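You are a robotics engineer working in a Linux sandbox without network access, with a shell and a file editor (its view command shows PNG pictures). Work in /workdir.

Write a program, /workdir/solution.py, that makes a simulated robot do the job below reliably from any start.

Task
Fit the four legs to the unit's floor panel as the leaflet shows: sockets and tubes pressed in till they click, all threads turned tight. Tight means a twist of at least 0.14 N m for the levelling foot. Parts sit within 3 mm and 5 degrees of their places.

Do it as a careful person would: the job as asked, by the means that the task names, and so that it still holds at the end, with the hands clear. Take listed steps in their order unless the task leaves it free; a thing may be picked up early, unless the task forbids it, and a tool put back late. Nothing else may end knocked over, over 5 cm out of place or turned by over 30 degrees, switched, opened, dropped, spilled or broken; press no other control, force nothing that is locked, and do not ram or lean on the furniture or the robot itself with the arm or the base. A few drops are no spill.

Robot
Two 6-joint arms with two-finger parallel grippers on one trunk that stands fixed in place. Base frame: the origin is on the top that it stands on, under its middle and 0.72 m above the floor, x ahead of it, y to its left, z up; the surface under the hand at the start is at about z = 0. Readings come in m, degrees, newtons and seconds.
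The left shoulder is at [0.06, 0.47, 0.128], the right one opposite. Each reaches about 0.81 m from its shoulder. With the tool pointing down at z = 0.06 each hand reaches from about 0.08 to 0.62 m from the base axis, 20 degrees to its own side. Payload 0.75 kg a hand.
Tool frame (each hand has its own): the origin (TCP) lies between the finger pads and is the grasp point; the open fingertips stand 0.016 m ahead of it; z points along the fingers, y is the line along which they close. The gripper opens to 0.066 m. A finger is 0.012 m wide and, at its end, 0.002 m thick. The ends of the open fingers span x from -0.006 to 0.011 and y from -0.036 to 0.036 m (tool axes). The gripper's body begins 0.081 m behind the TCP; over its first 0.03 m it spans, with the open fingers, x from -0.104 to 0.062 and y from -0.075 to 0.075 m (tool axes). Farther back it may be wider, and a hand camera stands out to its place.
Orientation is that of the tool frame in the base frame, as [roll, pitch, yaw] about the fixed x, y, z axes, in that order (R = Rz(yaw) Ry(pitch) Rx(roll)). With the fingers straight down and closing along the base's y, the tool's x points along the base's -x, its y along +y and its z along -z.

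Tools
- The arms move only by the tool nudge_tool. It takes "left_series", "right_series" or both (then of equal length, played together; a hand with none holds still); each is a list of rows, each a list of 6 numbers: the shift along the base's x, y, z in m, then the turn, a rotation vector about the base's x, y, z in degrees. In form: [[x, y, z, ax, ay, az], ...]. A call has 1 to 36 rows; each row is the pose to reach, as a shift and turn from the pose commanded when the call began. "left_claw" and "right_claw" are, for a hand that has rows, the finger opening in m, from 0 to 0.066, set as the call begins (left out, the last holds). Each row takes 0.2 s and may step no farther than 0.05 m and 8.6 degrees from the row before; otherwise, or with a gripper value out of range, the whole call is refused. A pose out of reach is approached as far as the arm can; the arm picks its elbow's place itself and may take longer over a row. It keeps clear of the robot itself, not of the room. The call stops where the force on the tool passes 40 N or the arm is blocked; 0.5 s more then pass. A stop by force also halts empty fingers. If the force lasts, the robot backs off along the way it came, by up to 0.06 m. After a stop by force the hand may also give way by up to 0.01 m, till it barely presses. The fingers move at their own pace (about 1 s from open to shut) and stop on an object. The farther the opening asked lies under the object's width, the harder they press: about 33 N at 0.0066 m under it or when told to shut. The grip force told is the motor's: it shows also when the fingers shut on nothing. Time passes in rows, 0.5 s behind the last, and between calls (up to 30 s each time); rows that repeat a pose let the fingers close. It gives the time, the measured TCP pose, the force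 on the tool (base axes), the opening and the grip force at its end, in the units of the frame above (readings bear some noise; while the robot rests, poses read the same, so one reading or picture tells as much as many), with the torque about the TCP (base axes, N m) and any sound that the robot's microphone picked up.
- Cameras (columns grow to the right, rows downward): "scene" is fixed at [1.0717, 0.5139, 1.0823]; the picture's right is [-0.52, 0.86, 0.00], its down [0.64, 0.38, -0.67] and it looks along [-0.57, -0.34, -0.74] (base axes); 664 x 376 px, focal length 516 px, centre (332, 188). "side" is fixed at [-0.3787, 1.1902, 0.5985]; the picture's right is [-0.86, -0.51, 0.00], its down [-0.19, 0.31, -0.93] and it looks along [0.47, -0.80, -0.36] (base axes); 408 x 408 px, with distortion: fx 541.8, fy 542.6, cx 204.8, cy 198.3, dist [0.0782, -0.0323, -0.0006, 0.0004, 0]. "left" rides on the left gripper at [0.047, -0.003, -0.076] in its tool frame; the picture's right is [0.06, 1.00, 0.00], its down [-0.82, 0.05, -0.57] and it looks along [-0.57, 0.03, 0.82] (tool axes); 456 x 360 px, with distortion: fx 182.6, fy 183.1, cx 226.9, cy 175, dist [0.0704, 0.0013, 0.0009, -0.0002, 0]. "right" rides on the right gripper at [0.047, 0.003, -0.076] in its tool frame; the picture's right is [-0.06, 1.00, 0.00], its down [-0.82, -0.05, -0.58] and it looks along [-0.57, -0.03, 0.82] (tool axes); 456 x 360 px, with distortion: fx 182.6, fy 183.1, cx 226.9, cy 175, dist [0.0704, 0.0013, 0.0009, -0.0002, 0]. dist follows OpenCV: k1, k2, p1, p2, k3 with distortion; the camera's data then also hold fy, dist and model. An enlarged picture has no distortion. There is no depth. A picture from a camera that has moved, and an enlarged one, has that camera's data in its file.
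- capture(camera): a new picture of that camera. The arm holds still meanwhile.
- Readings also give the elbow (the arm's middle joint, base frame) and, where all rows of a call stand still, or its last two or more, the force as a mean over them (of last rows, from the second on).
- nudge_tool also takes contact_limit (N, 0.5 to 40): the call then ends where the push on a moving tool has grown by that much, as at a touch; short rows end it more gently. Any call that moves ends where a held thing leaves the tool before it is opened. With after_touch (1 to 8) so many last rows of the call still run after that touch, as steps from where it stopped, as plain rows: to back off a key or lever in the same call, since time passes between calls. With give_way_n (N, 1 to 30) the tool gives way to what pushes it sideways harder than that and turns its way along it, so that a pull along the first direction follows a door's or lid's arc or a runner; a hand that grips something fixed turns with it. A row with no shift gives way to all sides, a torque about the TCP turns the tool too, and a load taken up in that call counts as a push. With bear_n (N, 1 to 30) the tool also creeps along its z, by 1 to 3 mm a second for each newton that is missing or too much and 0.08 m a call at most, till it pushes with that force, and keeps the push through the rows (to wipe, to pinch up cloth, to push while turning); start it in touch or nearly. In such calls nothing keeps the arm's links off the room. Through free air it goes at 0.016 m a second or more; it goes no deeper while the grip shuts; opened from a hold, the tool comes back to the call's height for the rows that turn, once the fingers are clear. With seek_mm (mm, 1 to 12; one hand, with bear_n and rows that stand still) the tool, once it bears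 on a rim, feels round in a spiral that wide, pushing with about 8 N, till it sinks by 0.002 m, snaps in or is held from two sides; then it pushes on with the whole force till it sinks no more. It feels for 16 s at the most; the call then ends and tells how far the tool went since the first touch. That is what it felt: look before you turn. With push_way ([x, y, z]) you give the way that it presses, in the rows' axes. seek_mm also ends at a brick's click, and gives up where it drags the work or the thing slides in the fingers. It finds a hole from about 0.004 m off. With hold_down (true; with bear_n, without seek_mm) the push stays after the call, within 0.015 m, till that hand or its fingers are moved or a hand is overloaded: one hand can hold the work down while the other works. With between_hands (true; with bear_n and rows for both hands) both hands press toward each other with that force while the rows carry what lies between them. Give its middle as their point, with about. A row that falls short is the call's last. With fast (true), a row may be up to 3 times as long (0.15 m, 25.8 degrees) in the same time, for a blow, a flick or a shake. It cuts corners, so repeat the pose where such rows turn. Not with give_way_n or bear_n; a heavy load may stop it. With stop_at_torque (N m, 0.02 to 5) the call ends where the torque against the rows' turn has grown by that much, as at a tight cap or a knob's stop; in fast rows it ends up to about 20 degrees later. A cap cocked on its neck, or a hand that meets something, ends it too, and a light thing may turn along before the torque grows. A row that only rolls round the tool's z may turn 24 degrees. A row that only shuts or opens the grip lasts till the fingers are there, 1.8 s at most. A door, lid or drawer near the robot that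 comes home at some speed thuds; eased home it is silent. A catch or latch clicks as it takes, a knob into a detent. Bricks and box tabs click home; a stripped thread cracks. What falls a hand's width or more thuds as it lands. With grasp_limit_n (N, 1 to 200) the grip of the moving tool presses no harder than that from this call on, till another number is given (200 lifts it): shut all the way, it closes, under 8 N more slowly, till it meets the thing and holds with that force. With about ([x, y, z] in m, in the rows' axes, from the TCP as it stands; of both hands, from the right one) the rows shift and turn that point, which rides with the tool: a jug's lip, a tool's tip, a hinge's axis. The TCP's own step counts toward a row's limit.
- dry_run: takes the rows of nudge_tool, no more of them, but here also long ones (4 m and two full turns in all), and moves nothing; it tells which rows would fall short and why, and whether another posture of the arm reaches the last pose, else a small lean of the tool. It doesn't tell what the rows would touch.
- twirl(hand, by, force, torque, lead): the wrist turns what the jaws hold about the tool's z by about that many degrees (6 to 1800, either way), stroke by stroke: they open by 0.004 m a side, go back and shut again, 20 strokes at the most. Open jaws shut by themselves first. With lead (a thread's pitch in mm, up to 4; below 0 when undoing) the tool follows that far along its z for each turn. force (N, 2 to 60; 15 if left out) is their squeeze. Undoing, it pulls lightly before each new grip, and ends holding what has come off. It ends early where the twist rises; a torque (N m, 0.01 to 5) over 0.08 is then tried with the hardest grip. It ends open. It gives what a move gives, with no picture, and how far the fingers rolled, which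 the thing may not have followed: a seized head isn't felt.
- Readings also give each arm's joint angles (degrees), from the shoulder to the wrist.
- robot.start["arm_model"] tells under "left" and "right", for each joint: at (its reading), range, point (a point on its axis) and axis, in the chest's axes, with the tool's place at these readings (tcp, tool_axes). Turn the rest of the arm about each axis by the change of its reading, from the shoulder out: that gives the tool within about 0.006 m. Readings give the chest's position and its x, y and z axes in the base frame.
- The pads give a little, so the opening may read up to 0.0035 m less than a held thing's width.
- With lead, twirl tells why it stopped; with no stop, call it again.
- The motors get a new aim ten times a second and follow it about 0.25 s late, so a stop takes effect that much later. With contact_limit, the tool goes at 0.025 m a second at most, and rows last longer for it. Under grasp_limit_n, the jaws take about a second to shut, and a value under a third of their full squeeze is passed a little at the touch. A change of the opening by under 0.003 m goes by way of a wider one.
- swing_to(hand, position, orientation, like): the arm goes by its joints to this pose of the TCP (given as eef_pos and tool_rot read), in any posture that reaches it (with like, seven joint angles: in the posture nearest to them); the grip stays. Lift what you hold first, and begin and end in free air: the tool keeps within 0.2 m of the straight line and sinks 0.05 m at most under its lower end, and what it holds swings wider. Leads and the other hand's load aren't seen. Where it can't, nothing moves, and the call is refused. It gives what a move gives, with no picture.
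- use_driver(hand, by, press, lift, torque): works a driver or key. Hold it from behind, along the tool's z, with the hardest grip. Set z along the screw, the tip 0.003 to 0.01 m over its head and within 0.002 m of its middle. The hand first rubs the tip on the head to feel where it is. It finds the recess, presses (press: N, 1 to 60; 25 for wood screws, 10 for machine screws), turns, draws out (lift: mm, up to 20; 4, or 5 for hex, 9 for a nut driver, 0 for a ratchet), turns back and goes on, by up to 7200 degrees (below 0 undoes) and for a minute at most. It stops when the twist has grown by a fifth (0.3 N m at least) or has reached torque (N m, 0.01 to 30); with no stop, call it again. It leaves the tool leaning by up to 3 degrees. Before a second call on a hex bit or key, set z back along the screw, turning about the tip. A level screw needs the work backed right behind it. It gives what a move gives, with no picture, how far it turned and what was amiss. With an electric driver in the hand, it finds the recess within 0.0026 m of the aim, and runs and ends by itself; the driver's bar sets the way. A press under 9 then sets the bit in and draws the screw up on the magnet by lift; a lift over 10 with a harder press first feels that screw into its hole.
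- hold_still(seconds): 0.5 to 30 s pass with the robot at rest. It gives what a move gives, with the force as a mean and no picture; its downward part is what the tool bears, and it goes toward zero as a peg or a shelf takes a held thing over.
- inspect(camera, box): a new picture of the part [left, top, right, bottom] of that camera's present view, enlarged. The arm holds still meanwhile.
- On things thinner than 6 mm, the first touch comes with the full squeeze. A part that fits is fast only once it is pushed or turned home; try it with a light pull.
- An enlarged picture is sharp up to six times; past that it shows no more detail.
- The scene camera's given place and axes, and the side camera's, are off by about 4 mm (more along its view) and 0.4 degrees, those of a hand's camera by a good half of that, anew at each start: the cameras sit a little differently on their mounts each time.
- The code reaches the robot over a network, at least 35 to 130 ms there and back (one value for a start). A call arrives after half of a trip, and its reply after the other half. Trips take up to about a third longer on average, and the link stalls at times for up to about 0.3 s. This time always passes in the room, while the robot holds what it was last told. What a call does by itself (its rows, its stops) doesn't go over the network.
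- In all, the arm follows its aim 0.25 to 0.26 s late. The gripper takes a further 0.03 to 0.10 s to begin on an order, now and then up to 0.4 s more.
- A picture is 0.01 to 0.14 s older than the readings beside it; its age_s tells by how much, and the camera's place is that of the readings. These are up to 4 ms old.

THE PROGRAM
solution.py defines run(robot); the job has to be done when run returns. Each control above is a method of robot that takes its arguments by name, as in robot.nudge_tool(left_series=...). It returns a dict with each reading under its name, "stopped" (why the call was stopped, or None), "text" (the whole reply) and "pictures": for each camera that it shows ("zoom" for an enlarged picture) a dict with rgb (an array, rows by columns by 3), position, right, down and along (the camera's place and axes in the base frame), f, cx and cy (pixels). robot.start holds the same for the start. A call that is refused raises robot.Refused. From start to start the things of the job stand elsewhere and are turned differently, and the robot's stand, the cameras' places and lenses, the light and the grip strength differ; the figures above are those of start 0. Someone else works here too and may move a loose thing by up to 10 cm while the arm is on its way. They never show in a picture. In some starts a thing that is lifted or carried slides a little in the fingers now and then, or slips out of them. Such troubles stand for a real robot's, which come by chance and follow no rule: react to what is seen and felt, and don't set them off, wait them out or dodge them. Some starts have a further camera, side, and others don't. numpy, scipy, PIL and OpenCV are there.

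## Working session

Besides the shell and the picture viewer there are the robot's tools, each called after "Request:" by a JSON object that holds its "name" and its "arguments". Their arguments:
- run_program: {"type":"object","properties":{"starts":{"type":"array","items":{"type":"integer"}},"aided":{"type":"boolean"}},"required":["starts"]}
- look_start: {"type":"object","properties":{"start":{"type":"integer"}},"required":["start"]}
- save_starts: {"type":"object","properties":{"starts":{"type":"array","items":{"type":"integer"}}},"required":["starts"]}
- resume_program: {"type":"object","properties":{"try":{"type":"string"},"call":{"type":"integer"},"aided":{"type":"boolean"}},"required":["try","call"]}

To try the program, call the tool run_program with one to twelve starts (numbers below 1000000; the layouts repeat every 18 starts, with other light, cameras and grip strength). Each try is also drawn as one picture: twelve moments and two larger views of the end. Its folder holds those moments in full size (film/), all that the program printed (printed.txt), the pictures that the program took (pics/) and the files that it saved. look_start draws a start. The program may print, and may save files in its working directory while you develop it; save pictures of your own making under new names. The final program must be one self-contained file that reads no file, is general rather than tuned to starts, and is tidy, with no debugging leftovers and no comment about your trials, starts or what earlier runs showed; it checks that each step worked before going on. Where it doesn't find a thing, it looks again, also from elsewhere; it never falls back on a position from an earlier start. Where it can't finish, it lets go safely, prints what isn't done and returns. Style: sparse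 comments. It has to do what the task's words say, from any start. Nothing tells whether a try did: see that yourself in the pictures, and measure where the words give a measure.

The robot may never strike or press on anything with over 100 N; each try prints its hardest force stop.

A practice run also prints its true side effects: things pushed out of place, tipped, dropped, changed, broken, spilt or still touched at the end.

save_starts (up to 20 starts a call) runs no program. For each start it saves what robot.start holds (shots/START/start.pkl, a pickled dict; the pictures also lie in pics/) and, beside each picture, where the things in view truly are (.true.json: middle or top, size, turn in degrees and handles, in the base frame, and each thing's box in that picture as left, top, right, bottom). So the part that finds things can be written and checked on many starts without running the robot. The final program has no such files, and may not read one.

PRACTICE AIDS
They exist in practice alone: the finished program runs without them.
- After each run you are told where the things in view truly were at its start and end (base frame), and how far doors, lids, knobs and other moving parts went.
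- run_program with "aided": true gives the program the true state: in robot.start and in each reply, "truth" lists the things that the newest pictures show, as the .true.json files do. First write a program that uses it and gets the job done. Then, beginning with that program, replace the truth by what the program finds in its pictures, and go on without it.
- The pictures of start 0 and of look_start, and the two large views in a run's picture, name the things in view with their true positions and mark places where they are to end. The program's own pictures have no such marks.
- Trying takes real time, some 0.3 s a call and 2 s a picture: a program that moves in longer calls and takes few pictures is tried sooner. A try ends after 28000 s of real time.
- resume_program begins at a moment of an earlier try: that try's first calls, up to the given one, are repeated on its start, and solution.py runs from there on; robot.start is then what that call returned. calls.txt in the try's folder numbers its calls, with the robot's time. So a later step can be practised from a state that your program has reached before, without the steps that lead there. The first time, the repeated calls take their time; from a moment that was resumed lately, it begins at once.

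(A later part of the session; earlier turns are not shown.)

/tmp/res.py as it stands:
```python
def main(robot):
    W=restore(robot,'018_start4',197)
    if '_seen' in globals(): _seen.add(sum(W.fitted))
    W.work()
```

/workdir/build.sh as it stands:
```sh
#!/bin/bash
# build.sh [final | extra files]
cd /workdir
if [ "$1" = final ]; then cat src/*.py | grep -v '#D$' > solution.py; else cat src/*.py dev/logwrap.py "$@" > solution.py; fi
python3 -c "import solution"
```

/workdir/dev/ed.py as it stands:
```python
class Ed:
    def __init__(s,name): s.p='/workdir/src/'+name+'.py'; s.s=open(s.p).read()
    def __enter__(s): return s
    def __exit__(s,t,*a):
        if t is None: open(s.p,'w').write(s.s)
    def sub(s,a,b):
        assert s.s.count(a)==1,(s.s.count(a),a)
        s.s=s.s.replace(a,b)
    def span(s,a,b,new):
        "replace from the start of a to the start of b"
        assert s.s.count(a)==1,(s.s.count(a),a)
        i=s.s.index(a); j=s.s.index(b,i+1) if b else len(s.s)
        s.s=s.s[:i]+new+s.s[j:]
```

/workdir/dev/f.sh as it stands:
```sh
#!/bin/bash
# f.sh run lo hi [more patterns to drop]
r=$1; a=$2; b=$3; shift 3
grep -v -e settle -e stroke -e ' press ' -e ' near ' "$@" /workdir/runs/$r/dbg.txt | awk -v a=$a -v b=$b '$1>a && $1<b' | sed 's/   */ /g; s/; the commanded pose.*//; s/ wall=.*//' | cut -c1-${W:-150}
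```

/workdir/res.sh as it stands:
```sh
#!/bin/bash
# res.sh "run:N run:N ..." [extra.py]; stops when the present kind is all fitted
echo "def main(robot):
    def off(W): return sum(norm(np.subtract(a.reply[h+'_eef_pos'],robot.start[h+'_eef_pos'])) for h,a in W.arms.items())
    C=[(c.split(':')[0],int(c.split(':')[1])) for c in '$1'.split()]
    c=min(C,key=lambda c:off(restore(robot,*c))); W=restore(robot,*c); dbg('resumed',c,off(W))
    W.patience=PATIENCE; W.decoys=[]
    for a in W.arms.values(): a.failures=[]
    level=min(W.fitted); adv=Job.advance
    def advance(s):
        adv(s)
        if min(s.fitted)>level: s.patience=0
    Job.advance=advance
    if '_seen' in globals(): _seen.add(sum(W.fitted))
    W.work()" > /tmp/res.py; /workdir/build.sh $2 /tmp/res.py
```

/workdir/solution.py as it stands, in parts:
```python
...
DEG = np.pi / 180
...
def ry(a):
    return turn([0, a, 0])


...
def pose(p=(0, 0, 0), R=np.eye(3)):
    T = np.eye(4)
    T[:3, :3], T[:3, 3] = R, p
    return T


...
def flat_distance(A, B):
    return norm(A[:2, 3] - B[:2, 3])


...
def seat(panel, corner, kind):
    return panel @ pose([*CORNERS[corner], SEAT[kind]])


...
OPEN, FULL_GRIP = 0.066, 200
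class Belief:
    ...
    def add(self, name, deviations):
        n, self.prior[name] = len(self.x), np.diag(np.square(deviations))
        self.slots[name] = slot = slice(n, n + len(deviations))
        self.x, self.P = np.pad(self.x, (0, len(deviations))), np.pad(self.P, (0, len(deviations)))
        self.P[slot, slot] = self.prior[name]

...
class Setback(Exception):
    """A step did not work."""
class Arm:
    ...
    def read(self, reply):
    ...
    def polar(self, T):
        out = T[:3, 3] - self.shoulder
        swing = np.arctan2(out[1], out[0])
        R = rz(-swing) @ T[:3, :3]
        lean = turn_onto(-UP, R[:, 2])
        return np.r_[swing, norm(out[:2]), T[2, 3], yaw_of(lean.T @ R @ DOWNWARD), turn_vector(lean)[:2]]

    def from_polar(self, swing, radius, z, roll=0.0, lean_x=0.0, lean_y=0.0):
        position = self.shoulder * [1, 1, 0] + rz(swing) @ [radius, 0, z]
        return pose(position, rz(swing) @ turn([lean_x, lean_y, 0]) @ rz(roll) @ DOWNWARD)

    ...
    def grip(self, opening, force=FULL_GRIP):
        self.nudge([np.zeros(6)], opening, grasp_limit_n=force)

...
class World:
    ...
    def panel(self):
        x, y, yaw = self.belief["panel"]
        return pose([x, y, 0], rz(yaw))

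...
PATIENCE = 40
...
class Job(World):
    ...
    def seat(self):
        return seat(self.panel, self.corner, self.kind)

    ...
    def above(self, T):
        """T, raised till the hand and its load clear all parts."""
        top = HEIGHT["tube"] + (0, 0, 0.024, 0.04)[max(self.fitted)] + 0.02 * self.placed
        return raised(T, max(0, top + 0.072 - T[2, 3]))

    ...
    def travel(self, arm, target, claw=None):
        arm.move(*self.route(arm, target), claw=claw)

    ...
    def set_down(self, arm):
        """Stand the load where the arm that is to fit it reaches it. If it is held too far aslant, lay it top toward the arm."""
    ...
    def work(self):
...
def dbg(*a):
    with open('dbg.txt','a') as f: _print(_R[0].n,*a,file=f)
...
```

```bash
cd /workdir; ./res.sh "022_start12601:619 022_start12697:133 022_start12717:236 022_start12738:250 022_start12757:688 022_start12659:670"
```

```text
(no output)
```

Request:
{"name": "resume_program", "arguments": {"try": "022_start12717", "call": 236, "aided": true}}

```text
start 12717: the program ran to its end; ended at 636 s after 67 calls; force stops 0; side effects: none; picture: runs/023_start12717/film.png
truly, at the start (base frame, m): unit floor panel middle [0.281, 0.119, 0.009], turned -164.0 degrees; leg socket middle [0.25, 0.348, 0.02], turned 40.0 degrees; leg tube middle [0.144, 0.334, 0.045], turned -76.0 degrees; levelling foot middle [0.367, 0.353, 0.018], turned 79.0 degrees; leg socket middle [0.068, -0.191, 0.02], turned 116.0 degrees; leg tube middle [0.374, -0.161, 0.045], turned -120.0 degrees; levelling foot middle [0.249, -0.131, 0.018], turned 107.0 degrees; leg socket middle [0.233, 0.486, 0.02], turned 138.0 degrees; leg tube middle [0.152, 0.551, 0.055], turned 120.0 degrees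; levelling foot middle [0.448, 0.47, 0.018], turned 152.0 degrees; leg socket middle [0.523, -0.281, 0.02], turned 83.0 degrees; leg tube middle [0.461, -0.126, 0.045], turned -48.0 degrees; levelling foot middle [0.159, -0.131, 0.018], turned -133.0 degrees; leaflet middle [0.599, 0.14, 0.092], turned -90.0 degrees; spoon rest middle [0.327, -0.338, 0.025], turned 0.0 degrees; spoon rest middle [0.235, -0.338, 0.025], turned 0.0 degrees
truly, at the end (base frame, m): unit floor panel middle [0.281, 0.12, 0.009], turned -164.0 degrees; leg socket middle [0.394, 0.235, 0.028], turned 16.0 degrees; leg tube middle [0.144, 0.334, 0.045], turned -76.0 degrees; levelling foot middle [0.367, 0.353, 0.018], turned 79.0 degrees; leg socket middle [0.282, 0.121, 0.038], turned 32.0 degrees; leg tube middle [0.374, -0.161, 0.045], turned -120.0 degrees; levelling foot middle [0.249, -0.131, 0.018], turned 107.0 degrees; leg socket middle [0.125, 0.158, 0.028], turned 106.0 degrees; leg tube middle [0.168, 0.564, 0.045], turned 128.0 degrees; levelling foot middle [0.448, 0.47, 0.018], turned 152.0 degrees; leg socket middle [0.523, -0.281, 0.02], turned 83.0 degrees; leg tube middle [0.461, -0.126, 0.045], turned -48.0 degrees; levelling foot middle [0.159, -0.131, 0.018], turned -133.0 degrees; leaflet middle [0.599, 0.14, 0.092], turned -90.0 degrees; cross divider middle [0.315, -0.454, 0.027], turned 0.0 degrees; cross divider middle [0.315, -0.41, 0.027], turned 0.0 degrees
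CRASH AttributeError: 'Posture' object has no attribute 'clear'
```

```bash
cd /workdir/dev; r=$(ls ../runs | tail -1); W=130 ./f.sh $r 0 9999 -e 'panel?' -e 'on leg' -e ' lower ' | sed 's/survey.*/survey/; s/Setback: the //' | head -70
```

```text
236 resumed ('022_start12717', 236) 0.0008547442467302538
236 CK socket [0.34 0.28] left 0 left t=463
239 option cost 0.03 of 0.03 32 polar [-34.99 0.41 0.04 -13.35 0. 0. ]
243 table fit socket [-1.74 3.65 7.73] tilt 34 0.21
244 option cost 0.12 of 0.12 0.0 polar [-33.61 0.33 0.05 -35.87 -20.05 -27.56]
247 gripped 0.0416 [-0.77 -0.2 -0.25] 33.2
249 option cost 0.00 of 0.00 0 polar [26.88 0.34 0.04 -4.18 -0.02 0.07]
251 held fit [ 1.87 -0.49 39.91] [ 0.12 -0.49 0.07 0.47 -3.03 -0.07] 0.22 0.0416
259 CK socket [ 0.13 -0.01] left 0 left t=529
261 option cost 0.27 of 0.27 32 polar [-34.99 0.41 0.04 29. 0. 0. ]
265 table fit socket [-4.61 1.26 7.45] tilt 34 0.22
266 option cost 4.37 of 4.37 0.0 polar [-82.77 0.49 0.04 98.74 -1.98 -0.49]
269 gripped 0.0416 [-0.22 0.36 0.4 ] 32.7
271 option cost 0.00 of 0.00 0 polar [-57.39 0.42 0.06 -0.21 0.01 36.13]
273 held fit [-18.77 -0.2 33.72] [ 0.01 -0.2 0.04 -0.1 -0.28 0.01] 0.30 0.0416
280 CK socket [0.36 0.62] left 0 left t=595
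282 option cost 0.00 of 0.00 32 polar [-34.99 0.41 0.04 -12.11 0. 0. ]
286 table fit socket [ 2.33 0.84 -0.28] tilt 0 0.20
288 gripped 0.0416 [0.81 0.4 0.08] 32.9
290 option cost 0.16 of 0.16 32 polar [-35.23 0.41 0.04 -34.96 -0.01 -0.22]
292 held fit [ 2.79 -0.32 35.42] [-0.22 -0.32 0.36 -0.03 -0.09 5.05] 0.30 0.0413
303 !! CRASH Traceback (most recent call last):
303 END
```

```bash
cd /workdir/dev; cat > p1.py <<'EOF'
from ed import Ed
with Ed('f_job') as e:
    e.sub('STANDING[kind].clear','CLEAR[kind]')
EOF
python3 p1.py; cat > lint.py <<'EOF'
import ast,sys,builtins,numpy as np,cv2,symtable
src=open('/workdir/solution.py').read(); t=ast.parse(src)
defs=set('kind tilt yaws grip width T'.split()); used={}
for n in ast.walk(t):
    if isinstance(n,(ast.FunctionDef,ast.ClassDef)): defs.add(n.name)
    if isinstance(n,ast.Attribute):
        if isinstance(n.ctx,ast.Store): defs.add(n.attr)
        else: used.setdefault(n.attr,n.lineno)
known=set().union(*map(dir,(np,cv2,np.zeros(1),np.linalg,np.random,np.random.default_rng(),[],{},'',set(),1j)))
print('unknown attrs',{a:l for a,l in used.items() if a not in defs|known})
top=symtable.symtable(src,'s','exec'); g={s.get_name() for s in top.get_symbols() if s.is_assigned() or s.is_imported()}; ref=set()
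def walk(tb):
    for s in tb.get_symbols():
        if (s.is_global() or tb is top) and s.is_referenced(): ref.add(s.get_name())
        if tb.get_type()=='function' and s.is_local() and s.get_name() in g: print('shadow',tb.get_name(),s.get_name())
        if tb.get_type()=='function' and s.is_local() and not s.is_referenced() and s.get_name() not in('_','self','.0') and not any(s.get_name() in c.get_identifiers() for c in tb.get_children()): print('unused local',tb.get_name(),s.get_name())
    for c in tb.get_children(): walk(c)
walk(top)
print('undefined',ref-g-set(dir(builtins)),'unused globals',g-ref,'unused attrs',defs-set(used)-g-{n.id for n in ast.walk(t) if isinstance(n,ast.Name)})
print('long lines',[i+1 for i,l in enumerate(src.split('\n')) if len(l)>130],'lines',src.count('\n'))
EOF
cat > e11.py <<'EOF'

def main(robot):
    W=Job(robot); S=dict(kind='socket',before=None,n=0,t=0)
    Job.kind=property(lambda s:S['kind'])
    _assign=Job.assign
    def assign(s):
        parts=[p for p in s.loose if p.kind==s.kind]; keep=s.loose
        if S['before'] is None: part=parts[S['rng'].integers(len(parts))]
        else:
            part=max(parts,key=lambda p:min([flat_distance(p.T,o.T) for o in S['before']]))
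            if min([flat_distance(part.T,o.T) for o in S['before']])<.02:
                s.loose=[]; raise Setback('test: dropped part not listed')
        s.loose=[part]
        try: return _assign(s)
        finally: s.loose=keep
    Job.assign=assign
    def put_on(s,arm):
        rng=S['rng']
        if S['before'] is not None:
            print('RIGHTED',s.kind,robot.n-S['t']); S['before']=None; s.fitter=None; s.patience=PATIENCE
            for a in s.arms.values(): a.failures=[]
            S['kind']=rng.choice(['socket','socket','tube','foot']).item()
            if _tm.time()-robot.t0>1900: s.patience=0
            if S['kind']!=arm.load or not s.patience: s.set_down(arm); raise Setback('next')
        a,b=arm.polar(arm.T),arm.polar(s.seat()); p=a+rng.uniform(0.2,1)*(b-a)
        lean=rng.choice([10,20,35,50])*rng.choice([-1,1])
        T=s.above(arm.from_polar(p[0],np.clip(p[1],.2,.48),0,rng.uniform(-1,1))@pose(R=ry(-lean*DEG)))
        s.travel(arm,T); arm.grip(OPEN); arm.grip(0)
        dbg('DROP',s.kind,lean,T[:3,3]); S['before']=[p for p in s.loose if p.kind==s.kind]; S['t']=robot.n
        raise Setback('test drop')
    Job.put_on=put_on
    adv=Job.advance
    def advance(s):
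        adv(s)
        S.setdefault('rng',np.random.default_rng(int(abs(s.panel[0,3])*1e7)))
    Job.advance=advance
    rec=Job.recover
    def recover(s):
        if _tm.time()-robot.t0>2900: s.patience=0; dbg('TIME')
        rec(s)
    Job.recover=recover
    global print
    def print(*a): dbg('!!',*a)
    W.work()
EOF
cd ..; ./build.sh final; python3 dev/lint.py; ./build.sh dev/e11.py
```

```text
unknown attrs {'_replace': 151, 'start': 594, 'Refused': 720, 'nudge_tool': 729, 'swing_to': 721, 'dry_run': 764, 'capture': 854, 'inspect': 853}
shadow spread_in turns
unused local lathe at
unused local lathe a
unused local plate rings
unused local finger_pieces T
unused local finger_pieces gap
unused local finger_pieces z
unused local finger_pieces inner
unused local finger_pieces outer
unused local pieces_at T
unused local slopes uv
shadow edge_offsets s
unused local __init__ blur
unused local panel_guesses plan
unused local panel_guesses along
unused local panel_guesses edges
shadow panel_guesses s
unused local jacobian T
unused local bear start
unused local bear way
unused local bear lead
unused local roll whole
unused local back_off way
unused local map_clutter hand
unused local handiest cost
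unused local forget part
unused local nearest kind
unused local assign errand
unused local nearer_panel needed
unused local set_down stood_up
unused local set_down ways
unused local stroke_range swing
unused local stroke_range radius
unused local stroke_range z
undefined set() unused globals {'run'} unused attrs {'__getitem__'}
long lines [1179, 1206, 1336] lines 1571
```

Request:
{"name": "run_program", "arguments": {"starts": [14400,14420,14439,14458,14477,14496,14516,14535,14554,14573,14592,14612], "aided": true}}

```text
start 14400: the program ran to its end; ended at 910 s after 433 calls; force stops 0; side effects: none; picture: runs/024_start14400/film.png
truly, at the start (base frame, m): unit floor panel middle [0.252, 0.018, 0.009], turned 1.0 degrees; leg socket middle [0.203, 0.257, 0.02], turned -99.0 degrees; leg tube middle [0.466, 0.303, 0.045], turned 153.0 degrees; levelling foot middle [0.507, 0.379, 0.018], turned -89.0 degrees; leg socket middle [0.438, -0.362, 0.02], turned 176.0 degrees; leg tube middle [0.501, -0.279, 0.045], turned -42.0 degrees; levelling foot middle [0.359, -0.299, 0.018], turned 87.0 degrees; leg socket middle [0.23, 0.401, 0.02], turned 13.0 degrees; leg tube middle [0.321, 0.47, 0.045], turned 108.0 degrees; levelling foot middle [0.101, 0.209, 0.018], turned 120.0 degrees; leg socket middle [0.119, -0.211, 0.02], turned -134.0 degrees; leg tube middle [0.314, -0.196, 0.045], turned -166.0 degrees; levelling foot middle [0.241, -0.354, 0.018], turned -89.0 degrees; spoon rest middle [0.327, -0.438, 0.025], turned 0.0 degrees; spoon rest middle [0.419, -0.438, 0.025], turned 0.0 degrees; leaflet middle [0.608, 0.06, 0.092], turned -91.0 degrees
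truly, at the end (base frame, m): unit floor panel middle [0.252, 0.018, 0.009], turned 1.0 degrees; leg socket middle [0.251, -0.054, 0.038], turned 154.0 degrees; leg tube middle [0.466, 0.303, 0.045], turned 153.0 degrees; levelling foot middle [0.144, 0.228, 0.024], turned 168.0 degrees; leg socket middle [0.438, -0.362, 0.02], turned 176.0 degrees; leg tube middle [0.501, -0.279, 0.045], turned -42.0 degrees; levelling foot middle [0.397, -0.25, 0.018], turned 155.0 degrees; leg socket middle [0.23, 0.401, 0.02], turned 13.0 degrees; leg tube middle [0.321, 0.47, 0.045], turned 108.0 degrees; levelling foot middle [0.098, 0.209, 0.018], turned 122.0 degrees; leg socket middle [0.119, -0.211, 0.02], turned -134.0 degrees; leg tube middle [0.314, -0.196, 0.045], turned -166.0 degrees; levelling foot middle [0.241, -0.354, 0.018], turned -89.0 degrees; cross divider middle [0.315, -0.51, 0.027], turned 0.0 degrees; spoon rest middle [0.327, -0.438, 0.025], turned 0.0 degrees; spoon rest middle [0.235, -0.438, 0.025], turned 0.0 degrees

start 14420: the program ran to its end; ended at 704 s after 417 calls; force stops 0; side effects: none; picture: runs/024_start14420/film.png
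truly, at the start (base frame, m): unit floor panel middle [0.319, 0.052, 0.009], turned -90.0 degrees; leg socket middle [0.466, 0.418, 0.02], turned 139.0 degrees; leg tube middle [0.348, 0.331, 0.045], turned -91.0 degrees; levelling foot middle [0.37, 0.431, 0.018], turned 2.0 degrees; leg socket middle [0.095, -0.084, 0.02], turned -72.0 degrees; leg tube middle [0.267, -0.177, 0.045], turned -168.0 degrees; levelling foot middle [0.101, 0.03, 0.018], turned 55.0 degrees; leg socket middle [0.258, 0.3, 0.02], turned -75.0 degrees; leg tube middle [0.158, 0.283, 0.045], turned -135.0 degrees; levelling foot middle [0.244, 0.39, 0.018], turned 166.0 degrees; leg socket middle [0.606, -0.279, 0.02], turned 92.0 degrees; leg tube middle [0.155, -0.239, 0.045], turned 172.0 degrees; levelling foot middle [0.258, -0.359, 0.018], turned 124.0 degrees; leaflet middle [0.581, 0.071, 0.092], turned -83.0 degrees
truly, at the end (base frame, m): unit floor panel middle [0.319, 0.052, 0.009], turned -90.0 degrees; leg socket middle [0.47, 0.644, 0.025], turned 112.0 degrees; leg tube middle [0.348, 0.332, 0.045], turned -90.0 degrees; levelling foot middle [0.37, 0.431, 0.018], turned 2.0 degrees; leg socket middle [0.095, -0.084, 0.02], turned -72.0 degrees; leg tube middle [0.267, -0.177, 0.045], turned -168.0 degrees; levelling foot middle [0.101, 0.03, 0.018], turned 55.0 degrees; leg socket middle [0.258, 0.3, 0.02], turned -75.0 degrees; leg tube middle [0.158, 0.283, 0.045], turned -135.0 degrees; levelling foot middle [0.244, 0.39, 0.018], turned 166.0 degrees; leg socket middle [0.606, -0.279, 0.02], turned 92.0 degrees; leg tube middle [0.155, -0.239, 0.045], turned 172.0 degrees; levelling foot middle [0.258, -0.359, 0.018], turned 124.0 degrees; cross divider middle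 [0.315, -0.51, 0.027], turned 0.0 degrees; spoon rest middle [0.235, -0.438, 0.025], turned 0.0 degrees; spoon rest middle [0.327, -0.438, 0.025], turned 0.0 degrees

start 14439: the program ran to its end; ended at 803 s after 385 calls; force stops 0; side effects: none; picture: runs/024_start14439/film.png
truly, at the start (base frame, m): unit floor panel middle [0.311, -0.005, 0.009], turned -92.0 degrees; leg socket middle [0.286, 0.397, 0.02], turned -16.0 degrees; leg tube middle [0.352, 0.269, 0.045], turned 170.0 degrees; levelling foot middle [0.146, 0.272, 0.018], turned 78.0 degrees; leg socket middle [0.302, -0.421, 0.02], turned -96.0 degrees; leg tube middle [0.516, -0.447, 0.045], turned -141.0 degrees; levelling foot middle [0.439, -0.325, 0.018], turned -129.0 degrees; leg socket middle [0.24, 0.287, 0.02], turned 137.0 degrees; leg tube middle [0.43, 0.283, 0.045], turned 71.0 degrees; levelling foot middle [0.595, 0.278, 0.018], turned 168.0 degrees; leg socket middle [0.265, -0.315, 0.02], turned -132.0 degrees; leg tube middle [0.114, -0.297, 0.045], turned 148.0 degrees; levelling foot middle [0.379, -0.238, 0.018], turned -9.0 degrees; leaflet middle [0.597, -0.025, 0.092], turned -91.0 degrees; spoon rest middle [0.327, -0.488, 0.025], turned 0.0 degrees; spoon rest middle [0.419, -0.488, 0.025], turned 0.0 degrees
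truly, at the end (base frame, m): unit floor panel middle [0.311, -0.005, 0.009], turned -92.0 degrees; leg socket middle [0.286, 0.397, 0.02], turned -16.0 degrees; leg tube middle [0.415, 0.536, 0.045], turned -179.0 degrees; levelling foot middle [0.146, 0.272, 0.018], turned 78.0 degrees; leg socket middle [0.308, -0.074, 0.038], turned 85.0 degrees; leg tube middle [0.516, -0.447, 0.045], turned -141.0 degrees; levelling foot middle [0.439, -0.325, 0.018], turned -129.0 degrees; leg socket middle [0.24, 0.287, 0.02], turned 137.0 degrees; leg tube middle [0.43, 0.283, 0.045], turned 71.0 degrees; levelling foot middle [0.595, 0.278, 0.018], turned 168.0 degrees; leg socket middle [0.141, -0.041, 0.02], turned -159.0 degrees; leg tube middle [0.114, -0.297, 0.045], turned 148.0 degrees; levelling foot middle [0.38, -0.236, 0.018], turned -8.0 degrees; spoon rest middle [0.235, -0.488, 0.025], turned 0.0 degrees; spoon rest middle [0.327, -0.488, 0.025], turned 0.0 degrees; cross divider middle [0.315, -0.56, 0.027], turned 0.0 degrees

start 14458: the program ran to its end; ended at 800 s after 508 calls; force stops 0; side effects: none; picture: runs/024_start14458/film.png
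truly, at the start (base frame, m): unit floor panel middle [0.244, 0.227, 0.009], turned -11.0 degrees; leg socket middle [0.209, 0.497, 0.02], turned -168.0 degrees; leg tube middle [0.28, 0.454, 0.045], turned -95.0 degrees; levelling foot middle [0.363, 0.434, 0.018], turned 177.0 degrees; leg socket middle [0.101, 0.002, 0.02], turned 21.0 degrees; leg tube middle [0.156, -0.088, 0.045], turned -156.0 degrees; levelling foot middle [0.245, 0.017, 0.018], turned -109.0 degrees; leg socket middle [0.31, 0.58, 0.02], turned 131.0 degrees; leg tube middle [0.429, 0.608, 0.045], turned 72.0 degrees; levelling foot middle [0.136, 0.599, 0.018], turned -55.0 degrees; leg socket middle [0.457, -0.003, 0.02], turned -87.0 degrees; leg tube middle [0.363, -0.045, 0.045], turned -7.0 degrees; levelling foot middle [0.342, -0.128, 0.018], turned -76.0 degrees; cross divider middle [0.315, -0.354, 0.027], turned 0.0 degrees; long divider middle [0.45, -0.61, 0.027], turned -90.0 degrees; long divider middle [0.492, -0.61, 0.027], turned -90.0 degrees
truly, at the end (base frame, m): unit floor panel middle [0.244, 0.227, 0.009], turned -11.0 degrees; leg socket middle [0.291, 0.218, 0.038], turned 131.0 degrees; leg tube middle [0.28, 0.454, 0.045], turned -95.0 degrees; levelling foot middle [0.363, 0.434, 0.018], turned 177.0 degrees; leg socket middle [0.101, 0.002, 0.02], turned 21.0 degrees; leg tube middle [0.156, -0.088, 0.045], turned -156.0 degrees; levelling foot middle [0.508, 0.566, 0.018], turned 118.0 degrees; leg socket middle [0.31, 0.58, 0.02], turned 131.0 degrees; leg tube middle [0.429, 0.608, 0.045], turned 72.0 degrees; levelling foot middle [0.136, 0.599, 0.018], turned -55.0 degrees; leg socket middle [0.457, -0.003, 0.02], turned -87.0 degrees; leg tube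 middle [0.363, -0.045, 0.045], turned -7.0 degrees; levelling foot middle [0.342, -0.128, 0.018], turned -76.0 degrees; cross divider middle [0.315, -0.354, 0.027], turned 0.0 degrees; oak drawer insert middle [0.295, -0.61, 0.028], turned -90.0 degrees; cross divider middle [0.315, -0.31, 0.027], turned 0.0 degrees

start 14477: the program ran to its end; ended at 641 s after 321 calls; force stops 0; side effects: none; picture: runs/024_start14477/film.png
truly, at the start (base frame, m): unit floor panel middle [0.293, 0.021, 0.009], turned -1.0 degrees; leg socket middle [0.207, 0.218, 0.02], turned -9.0 degrees; leg tube middle [0.412, 0.484, 0.045], turned 38.0 degrees; levelling foot middle [0.299, 0.351, 0.018], turned -128.0 degrees; leg socket middle [0.348, -0.343, 0.02], turned -68.0 degrees; leg tube middle [0.172, -0.324, 0.045], turned 1.0 degrees; levelling foot middle [0.462, -0.203, 0.018], turned -35.0 degrees; leg socket middle [0.548, 0.343, 0.02], turned -91.0 degrees; leg tube middle [0.295, 0.473, 0.045], turned 31.0 degrees; levelling foot middle [0.388, 0.306, 0.018], turned -92.0 degrees; leg socket middle [0.454, -0.338, 0.02], turned 114.0 degrees; leg tube middle [0.305, -0.153, 0.045], turned -125.0 degrees; levelling foot middle [0.262, -0.291, 0.018], turned 23.0 degrees; leaflet middle [0.608, 0.031, 0.092], turned -91.0 degrees; spoon rest middle [0.327, -0.438, 0.025], turned 0.0 degrees; spoon rest middle [0.235, -0.438, 0.025], turned 0.0 degrees
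truly, at the end (base frame, m): unit floor panel middle [0.293, 0.021, 0.009], turned -1.0 degrees; leg socket middle [0.263, -0.062, 0.038], turned -108.0 degrees; leg tube middle [0.412, 0.484, 0.045], turned 38.0 degrees; levelling foot middle [0.299, 0.351, 0.018], turned -128.0 degrees; leg socket middle [0.348, -0.343, 0.02], turned -68.0 degrees; leg tube middle [0.172, -0.324, 0.045], turned 1.0 degrees; levelling foot middle [0.462, -0.203, 0.018], turned -35.0 degrees; leg socket middle [0.548, 0.343, 0.02], turned -91.0 degrees; leg tube middle [0.295, 0.473, 0.045], turned 31.0 degrees; levelling foot middle [0.388, 0.306, 0.018], turned -92.0 degrees; leg socket middle [0.454, -0.338, 0.02], turned 114.0 degrees; leg tube middle [0.305, -0.153, 0.045], turned -125.0 degrees; levelling foot middle [0.262, -0.291, 0.018], turned 23.0 degrees; cross divider middle [0.315, -0.51, 0.027], turned 0.0 degrees; spoon rest middle [0.235, -0.438, 0.025], turned 0.0 degrees; spoon rest middle [0.327, -0.438, 0.025], turned 0.0 degrees

start 14496: the program ran to its end; ended at 638 s after 362 calls; force stops 0; side effects: none; picture: runs/024_start14496/film.png
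truly, at the start (base frame, m): unit floor panel middle [0.249, 0.06, 0.009], turned 1.0 degrees; leg socket middle [0.457, 0.323, 0.02], turned -124.0 degrees; leg tube middle [0.279, 0.377, 0.045], turned 52.0 degrees; levelling foot middle [0.197, 0.29, 0.018], turned -52.0 degrees; leg socket middle [0.218, -0.161, 0.02], turned 81.0 degrees; leg tube middle [0.293, -0.217, 0.045], turned 99.0 degrees; levelling foot middle [0.136, -0.332, 0.018], turned 78.0 degrees; leg socket middle [0.191, 0.388, 0.02], turned 85.0 degrees; leg tube middle [0.351, 0.32, 0.045], turned -166.0 degrees; levelling foot middle [0.541, 0.432, 0.018], turned 174.0 degrees; leg socket middle [0.417, -0.359, 0.02], turned 85.0 degrees; leg tube middle [0.341, -0.15, 0.045], turned -107.0 degrees; levelling foot middle [0.448, -0.273, 0.018], turned -144.0 degrees; leaflet middle [0.557, 0.013, 0.092], turned -94.0 degrees; spoon rest middle [0.327, -0.438, 0.025], turned 0.0 degrees; spoon rest middle [0.419, -0.438, 0.025], turned 0.0 degrees
truly, at the end (base frame, m): unit floor panel middle [0.249, 0.06, 0.009], turned 1.0 degrees; leg socket middle [0.248, 0.06, 0.038], turned 115.0 degrees; leg tube middle [0.279, 0.377, 0.045], turned 52.0 degrees; levelling foot middle [0.197, 0.29, 0.018], turned -52.0 degrees; leg socket middle [0.218, -0.161, 0.02], turned 81.0 degrees; leg tube middle [0.293, -0.217, 0.045], turned 99.0 degrees; levelling foot middle [0.102, -0.133, 0.018], turned -15.0 degrees; leg socket middle [0.191, 0.388, 0.02], turned 85.0 degrees; leg tube middle [0.351, 0.32, 0.045], turned -166.0 degrees; levelling foot middle [0.541, 0.432, 0.018], turned 174.0 degrees; leg socket middle [0.417, -0.359, 0.02], turned 85.0 degrees; leg tube middle [0.341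, -0.15, 0.045], turned -107.0 degrees; levelling foot middle [0.448, -0.273, 0.018], turned -144.0 degrees; cross divider middle [0.315, -0.51, 0.027], turned 0.0 degrees; spoon rest middle [0.235, -0.438, 0.025], turned 0.0 degrees; spoon rest middle [0.327, -0.438, 0.025], turned 0.0 degrees

start 14516: the program ran to its end; ended at 1013 s after 2358 calls; force stops 0; side effects: none; picture: runs/024_start14516/film.png
truly, at the start (base frame, m): unit floor panel middle [0.263, 0.077, 0.009], turned 179.0 degrees; leg socket middle [0.451, 0.296, 0.02], turned 54.0 degrees; leg tube middle [0.235, 0.272, 0.045], turned 108.0 degrees; levelling foot middle [0.339, 0.26, 0.018], turned -32.0 degrees; leg socket middle [0.247, -0.278, 0.02], turned 4.0 degrees; leg tube middle [0.186, -0.35, 0.045], turned -80.0 degrees; levelling foot middle [0.154, -0.173, 0.018], turned -85.0 degrees; leg socket middle [0.127, 0.35, 0.02], turned 118.0 degrees; leg tube middle [0.499, 0.437, 0.045], turned 106.0 degrees; levelling foot middle [0.287, 0.348, 0.018], turned -169.0 degrees; leg socket middle [0.375, -0.227, 0.02], turned 37.0 degrees; leg tube middle [0.512, -0.248, 0.045], turned -98.0 degrees; levelling foot middle [0.25, -0.143, 0.018], turned -54.0 degrees; leaflet middle [0.596, 0.108, 0.092], turned -89.0 degrees
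truly, at the end (base frame, m): unit floor panel middle [0.263, 0.077, 0.009], turned 179.0 degrees; leg socket middle [0.451, 0.296, 0.02], turned 54.0 degrees; leg tube middle [0.235, 0.272, 0.045], turned 108.0 degrees; levelling foot middle [0.339, 0.26, 0.018], turned -32.0 degrees; leg socket middle [0.063, -0.337, 0.025], turned -68.0 degrees; leg tube middle [0.188, -0.35, 0.045], turned -80.0 degrees; levelling foot middle [0.155, -0.172, 0.018], turned -86.0 degrees; leg socket middle [0.127, 0.35, 0.02], turned 118.0 degrees; leg tube middle [0.499, 0.437, 0.045], turned 106.0 degrees; levelling foot middle [0.287, 0.348, 0.018], turned -169.0 degrees; leg socket middle [0.375, -0.227, 0.02], turned 37.0 degrees; leg tube middle [0.512, -0.248, 0.045], turned -98.0 degrees; levelling foot middle [0.25, -0.143, 0.018], turned -54.0 degrees; cross divider middle [0.315, -0.51, 0.027], turned 0.0 degrees; spoon rest middle [0.235, -0.438, 0.025], turned 0.0 degrees; spoon rest middle [0.327, -0.438, 0.025], turned 0.0 degrees

start 14535: the program ran to its end; ended at 1212 s after 530 calls; force stops 0; side effects: none; picture: runs/024_start14535/film.png
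truly, at the start (base frame, m): unit floor panel middle [0.281, 0.119, 0.009], turned -164.0 degrees; leg socket middle [0.25, 0.348, 0.02], turned 40.0 degrees; leg tube middle [0.144, 0.334, 0.045], turned -76.0 degrees; levelling foot middle [0.367, 0.353, 0.018], turned 79.0 degrees; leg socket middle [0.068, -0.191, 0.02], turned 116.0 degrees; leg tube middle [0.374, -0.161, 0.045], turned -120.0 degrees; levelling foot middle [0.249, -0.131, 0.018], turned 107.0 degrees; leg socket middle [0.233, 0.486, 0.02], turned 138.0 degrees; leg tube middle [0.152, 0.551, 0.055], turned 120.0 degrees; levelling foot middle [0.448, 0.47, 0.018], turned 152.0 degrees; leg socket middle [0.523, -0.281, 0.02], turned 83.0 degrees; leg tube middle [0.461, -0.126, 0.045], turned -48.0 degrees; levelling foot middle [0.159, -0.131, 0.018], turned -133.0 degrees; cross divider middle [0.315, -0.454, 0.027], turned 0.0 degrees; cross divider middle [0.315, -0.41, 0.027], turned 0.0 degrees; spoon rest middle [0.419, -0.338, 0.025], turned 0.0 degrees
truly, at the end (base frame, m): unit floor panel middle [0.281, 0.119, 0.009], turned -164.0 degrees; leg socket middle [0.25, 0.348, 0.02], turned 40.0 degrees; leg tube middle [0.144, 0.334, 0.045], turned -76.0 degrees; levelling foot middle [0.367, 0.353, 0.018], turned 79.0 degrees; leg socket middle [0.068, -0.191, 0.02], turned 116.0 degrees; leg tube middle [0.194, -0.066, 0.019], turned 128.0 degrees; levelling foot middle [0.249, -0.135, 0.018], turned 106.0 degrees; leg socket middle [0.265, 0.177, 0.038], turned -153.0 degrees; leg tube middle [0.168, 0.564, 0.045], turned 133.0 degrees; levelling foot middle [0.448, 0.47, 0.018], turned 152.0 degrees; leg socket middle [0.523, -0.281, 0.02], turned 83.0 degrees; leg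 tube middle [0.461, -0.126, 0.045], turned -48.0 degrees; levelling foot middle [0.156, -0.133, 0.018], turned -132.0 degrees; cross divider middle [0.315, -0.454, 0.027], turned 0.0 degrees; cross divider middle [0.315, -0.41, 0.027], turned 0.0 degrees; spoon rest middle [0.235, -0.338, 0.025], turned 0.0 degrees

start 14554: the program ran to its end; ended at 938 s after 436 calls; force stops 0; side effects: none; picture: runs/024_start14554/film.png
truly, at the start (base frame, m): unit floor panel middle [0.346, 0.021, 0.009], turned -89.0 degrees; leg socket middle [0.555, 0.35, 0.02], turned -66.0 degrees; leg tube middle [0.316, 0.257, 0.045], turned -88.0 degrees; levelling foot middle [0.118, 0.343, 0.018], turned 156.0 degrees; leg socket middle [0.499, -0.267, 0.02], turned -31.0 degrees; leg tube middle [0.371, -0.312, 0.045], turned -167.0 degrees; levelling foot middle [0.252, -0.285, 0.018], turned -65.0 degrees; leg socket middle [0.285, 0.465, 0.02], turned -72.0 degrees; leg tube middle [0.132, 0.245, 0.045], turned -16.0 degrees; levelling foot middle [0.113, 0.164, 0.018], turned 51.0 degrees; leg socket middle [0.099, 0.015, 0.02], turned -55.0 degrees; leg tube middle [0.498, -0.399, 0.045], turned -22.0 degrees; levelling foot middle [0.248, -0.373, 0.018], turned -92.0 degrees; spoon rest middle [0.327, -0.438, 0.025], turned 0.0 degrees; spoon rest middle [0.419, -0.438, 0.025], turned 0.0 degrees; leaflet middle [0.596, 0.057, 0.092], turned -95.0 degrees
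truly, at the end (base frame, m): unit floor panel middle [0.346, 0.021, 0.009], turned -89.0 degrees; leg socket middle [0.299, 0.117, 0.045], turned 157.0 degrees; leg tube middle [0.316, 0.257, 0.045], turned -88.0 degrees; levelling foot middle [0.118, 0.343, 0.018], turned 156.0 degrees; leg socket middle [0.499, -0.267, 0.02], turned -31.0 degrees; leg tube middle [0.371, -0.312, 0.045], turned -167.0 degrees; levelling foot middle [0.252, -0.285, 0.018], turned -65.0 degrees; leg socket middle [0.285, 0.465, 0.02], turned -72.0 degrees; leg tube middle [0.132, 0.245, 0.045], turned -16.0 degrees; levelling foot middle [0.113, 0.164, 0.018], turned 51.0 degrees; leg socket middle [0.099, 0.015, 0.02], turned -55.0 degrees; leg tube middle [0.498, -0.399, 0.045], turned -22.0 degrees; levelling foot middle [0.248, -0.373, 0.018], turned -92.0 degrees; cross divider middle [0.315, -0.51, 0.027], turned 0.0 degrees; spoon rest middle [0.235, -0.438, 0.025], turned 0.0 degrees; spoon rest middle [0.327, -0.438, 0.025], turned 0.0 degrees

start 14573: the program ran to its end; ended at 774 s after 357 calls; force stops 0; side effects: none; picture: runs/024_start14573/film.png
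truly, at the start (base frame, m): unit floor panel middle [0.333, 0.001, 0.009], turned -85.0 degrees; leg socket middle [0.266, 0.277, 0.02], turned 94.0 degrees; leg tube middle [0.147, 0.183, 0.045], turned -47.0 degrees; levelling foot middle [0.516, 0.272, 0.018], turned 116.0 degrees; leg socket middle [0.549, -0.409, 0.02], turned -123.0 degrees; leg tube middle [0.423, -0.229, 0.045], turned -173.0 degrees; levelling foot middle [0.302, -0.345, 0.018], turned -101.0 degrees; leg socket middle [0.184, 0.365, 0.02], turned -49.0 degrees; leg tube middle [0.408, 0.332, 0.045], turned -64.0 degrees; levelling foot middle [0.28, 0.376, 0.018], turned -69.0 degrees; leg socket middle [0.073, -0.325, 0.02], turned -175.0 degrees; leg tube middle [0.485, -0.314, 0.045], turned -167.0 degrees; levelling foot middle [0.35, -0.252, 0.018], turned -77.0 degrees; leaflet middle [0.599, -0.01, 0.092], turned -90.0 degrees; spoon rest middle [0.327, -0.488, 0.025], turned 0.0 degrees; spoon rest middle [0.419, -0.488, 0.025], turned 0.0 degrees
truly, at the end (base frame, m): unit floor panel middle [0.333, 0.001, 0.009], turned -85.0 degrees; leg socket middle [0.266, 0.277, 0.02], turned 94.0 degrees; leg tube middle [0.147, 0.183, 0.045], turned -47.0 degrees; levelling foot middle [0.516, 0.272, 0.018], turned 116.0 degrees; leg socket middle [0.403, 0.504, 0.02], turned 54.0 degrees; leg tube middle [0.406, -0.229, 0.045], turned 97.0 degrees; levelling foot middle [0.302, -0.345, 0.018], turned -101.0 degrees; leg socket middle [0.184, 0.365, 0.02], turned -49.0 degrees; leg tube middle [0.408, 0.332, 0.045], turned -64.0 degrees; levelling foot middle [0.28, 0.376, 0.018], turned -69.0 degrees; leg socket middle [0.073, -0.325, 0.02], turned -175.0 degrees; leg tube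 middle [0.487, -0.317, 0.045], turned -172.0 degrees; levelling foot middle [0.35, -0.252, 0.018], turned -77.0 degrees; spoon rest middle [0.327, -0.488, 0.025], turned 0.0 degrees; spoon rest middle [0.235, -0.488, 0.025], turned 0.0 degrees; cross divider middle [0.315, -0.56, 0.027], turned 0.0 degrees

start 14592: the program ran to its end; ended at 748 s after 422 calls; force stops 0; side effects: none; picture: runs/024_start14592/film.png
truly, at the start (base frame, m): unit floor panel middle [0.351, 0.02, 0.009], turned -88.0 degrees; leg socket middle [0.11, 0.3, 0.02], turned 73.0 degrees; leg tube middle [0.588, 0.406, 0.045], turned -175.0 degrees; levelling foot middle [0.446, 0.33, 0.018], turned 37.0 degrees; leg socket middle [0.059, -0.134, 0.02], turned 131.0 degrees; leg tube middle [0.566, -0.291, 0.045], turned -121.0 degrees; levelling foot middle [0.128, 0.165, 0.018], turned -149.0 degrees; leg socket middle [0.28, 0.44, 0.02], turned 99.0 degrees; leg tube middle [0.37, 0.476, 0.045], turned -129.0 degrees; levelling foot middle [0.342, 0.312, 0.018], turned -8.0 degrees; leg socket middle [0.21, -0.328, 0.02], turned -112.0 degrees; leg tube middle [0.34, -0.308, 0.045], turned -110.0 degrees; levelling foot middle [0.294, -0.226, 0.018], turned -56.0 degrees; leaflet middle [0.591, 0.057, 0.092], turned -90.0 degrees
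truly, at the end (base frame, m): unit floor panel middle [0.351, 0.02, 0.009], turned -88.0 degrees; leg socket middle [0.11, 0.3, 0.02], turned 73.0 degrees; leg tube middle [0.588, 0.406, 0.045], turned -175.0 degrees; levelling foot middle [0.457, 0.323, 0.018], turned 57.0 degrees; leg socket middle [0.059, -0.134, 0.02], turned 131.0 degrees; leg tube middle [0.566, -0.291, 0.045], turned -121.0 degrees; levelling foot middle [0.128, 0.165, 0.018], turned -149.0 degrees; leg socket middle [0.461, 0.659, 0.025], turned -5.0 degrees; leg tube middle [0.37, 0.476, 0.045], turned -129.0 degrees; levelling foot middle [0.342, 0.312, 0.018], turned -8.0 degrees; leg socket middle [0.21, -0.328, 0.02], turned -112.0 degrees; leg tube middle [0.34, -0.308, 0.045], turned -110.0 degrees; levelling foot middle [0.294, -0.226, 0.018], turned -56.0 degrees; cross divider middle [0.315, -0.51, 0.027], turned 0.0 degrees; spoon rest middle [0.235, -0.438, 0.025], turned 0.0 degrees; spoon rest middle [0.327, -0.438, 0.025], turned 0.0 degrees

start 14612: the program ran to its end; ended at 1353 s after 596 calls; force stops 0; side effects: none; picture: runs/024_start14612/film.png
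truly, at the start (base frame, m): unit floor panel middle [0.353, -0.029, 0.009], turned -86.0 degrees; leg socket middle [0.16, 0.266, 0.02], turned -139.0 degrees; leg tube middle [0.472, 0.23, 0.045], turned 48.0 degrees; levelling foot middle [0.353, 0.287, 0.018], turned -59.0 degrees; leg socket middle [0.391, -0.317, 0.02], turned 157.0 degrees; leg tube middle [0.21, -0.283, 0.045], turned 74.0 degrees; levelling foot middle [0.534, -0.339, 0.018], turned -28.0 degrees; leg socket middle [0.124, 0.353, 0.02], turned 144.0 degrees; leg tube middle [0.27, 0.222, 0.045], turned 132.0 degrees; levelling foot middle [0.391, 0.413, 0.018], turned -107.0 degrees; leg socket middle [0.441, -0.406, 0.02], turned -73.0 degrees; leg tube middle [0.222, -0.436, 0.045], turned -114.0 degrees; levelling foot middle [0.107, -0.293, 0.018], turned -157.0 degrees; spoon rest middle [0.419, -0.488, 0.025], turned 0.0 degrees; spoon rest middle [0.327, -0.488, 0.025], turned 0.0 degrees; cross divider middle [0.315, -0.56, 0.027], turned 0.0 degrees
truly, at the end (base frame, m): unit floor panel middle [0.353, -0.029, 0.009], turned -86.0 degrees; leg socket middle [0.444, 0.592, 0.02], turned -161.0 degrees; leg tube middle [0.472, 0.23, 0.045], turned 48.0 degrees; levelling foot middle [0.353, 0.287, 0.018], turned -59.0 degrees; leg socket middle [0.391, -0.317, 0.02], turned 157.0 degrees; leg tube middle [0.13, -0.131, 0.019], turned 180.0 degrees; levelling foot middle [0.534, -0.339, 0.018], turned -28.0 degrees; leg socket middle [0.124, 0.353, 0.02], turned 144.0 degrees; leg tube middle [0.27, 0.222, 0.045], turned 132.0 degrees; levelling foot middle [0.391, 0.413, 0.018], turned -107.0 degrees; leg socket middle [0.441, -0.406, 0.02], turned -73.0 degrees; leg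 tube middle [0.222, -0.436, 0.045], turned -114.0 degrees; levelling foot middle [0.107, -0.293, 0.018], turned -157.0 degrees; spoon rest middle [0.235, -0.488, 0.025], turned 0.0 degrees; spoon rest middle [0.327, -0.488, 0.025], turned 0.0 degrees; cross divider middle [0.315, -0.56, 0.027], turned 0.0 degrees
```

```bash
cd /workdir/dev; for d in ../runs/024_*; do echo -n "${d: -5}: "; grep -e '!!' -e DROP -e TIME -e END $d/dbg.txt | grep -v -e 'Not fitted' -e 'test drop' -e 'Setback: next' | sed 's/!! //; s/Setback: //; s/stopped in row.*limit at//; s/(the readings.*//; s/\[.*//; s/the \(left\|right\) //' | tr '\n' ';'; echo; done
```

```text
14400: 73 DROP socket -20 ;141 RIGHTED socket 68;144 DROP socket -10 ;213 RIGHTED socket 69;216 DROP socket 20 ;282 RIGHTED socket 66;303 hand did not get hold of the foot;321 DROP foot -10 ;403 what looked like a foot is none;418 RIGHTED foot 97;433 END wall=2327;
14420: 73 DROP socket -10 ;417 END wall=1762;
14439: 72 DROP socket 20 ;161 RIGHTED socket 89;186 DROP tube -50 ;274 RIGHTED tube 88;300 DROP socket 35 ;369 RIGHTED socket 69;385 END wall=2224;
14458: 89 DROP socket 35 ;158 RIGHTED socket 69;161 DROP socket -20 ;282 hand did not get hold of the socket;360 RIGHTED socket 199;384 DROP foot 10 ;492 RIGHTED foot 108;508 END wall=2137;
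14477: 73 DROP socket -50 ;164 RIGHTED socket 91;167 DROP socket 20 ;234 RIGHTED socket 67;237 DROP socket 10 ;306 RIGHTED socket 69;321 END wall=2006;
14496: 73 DROP socket 10 ;142 RIGHTED socket 69;167 DROP foot 35 ;294 arm can't reach the place;347 RIGHTED foot 180;362 END wall=1948;
14516: 72 DROP socket 10 ;202 RIGHTED socket 130;205 DROP socket -10 ;340 arm can't reach the place;420 arm can't reach the place;508 arm can't reach the place;600 arm can't reach the place;706 arm can't reach the place;825 arm can't reach the place;953 arm can't reach the place;1082 arm can't reach the place;1209 arm can't reach the place;1336 arm can't reach the place;1463 arm can't reach the place;1590 arm can't reach the place;1717 arm can't reach the place;1844 arm can't reach the place;1971 arm can't reach the place;2098 arm can't reach the place;2225 arm can't reach the place;2352 arm can't reach the place;2358 END wall=2885;
14535: 73 DROP socket 35 ;142 RIGHTED socket 69;145 DROP socket -10 ;232 RIGHTED socket 87;258 DROP tube 20 ;340 what looked like a tube is none;347 test: dropped part not listed;428 what looked like a tube is none;435 test: dropped part not listed;517 what looked like a tube is none;517 TIME;530 END wall=3022;
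14554: 75 DROP socket 20 ;135 test: dropped part not listed;194 test: dropped part not listed;253 test: dropped part not listed;312 test: dropped part not listed;371 test: dropped part not listed;430 test: dropped part not listed;436 END wall=2498;
14573: 72 DROP socket -50 ;160 RIGHTED socket 88;163 DROP socket 10 ;251 RIGHTED socket 88;254 DROP socket -35 ;342 RIGHTED socket 88;357 END wall=2280;
14592: 73 DROP socket 35 ;422 END wall=1831;
14612: 73 DROP socket 10 ;161 RIGHTED socket 88;186 DROP tube 20 ;268 what looked like a tube is none;275 test: dropped part not listed;357 what looked like a tube is none;364 test: dropped part not listed;447 what looked like a tube is none;454 test: dropped part not listed;596 END wall=3089;
```

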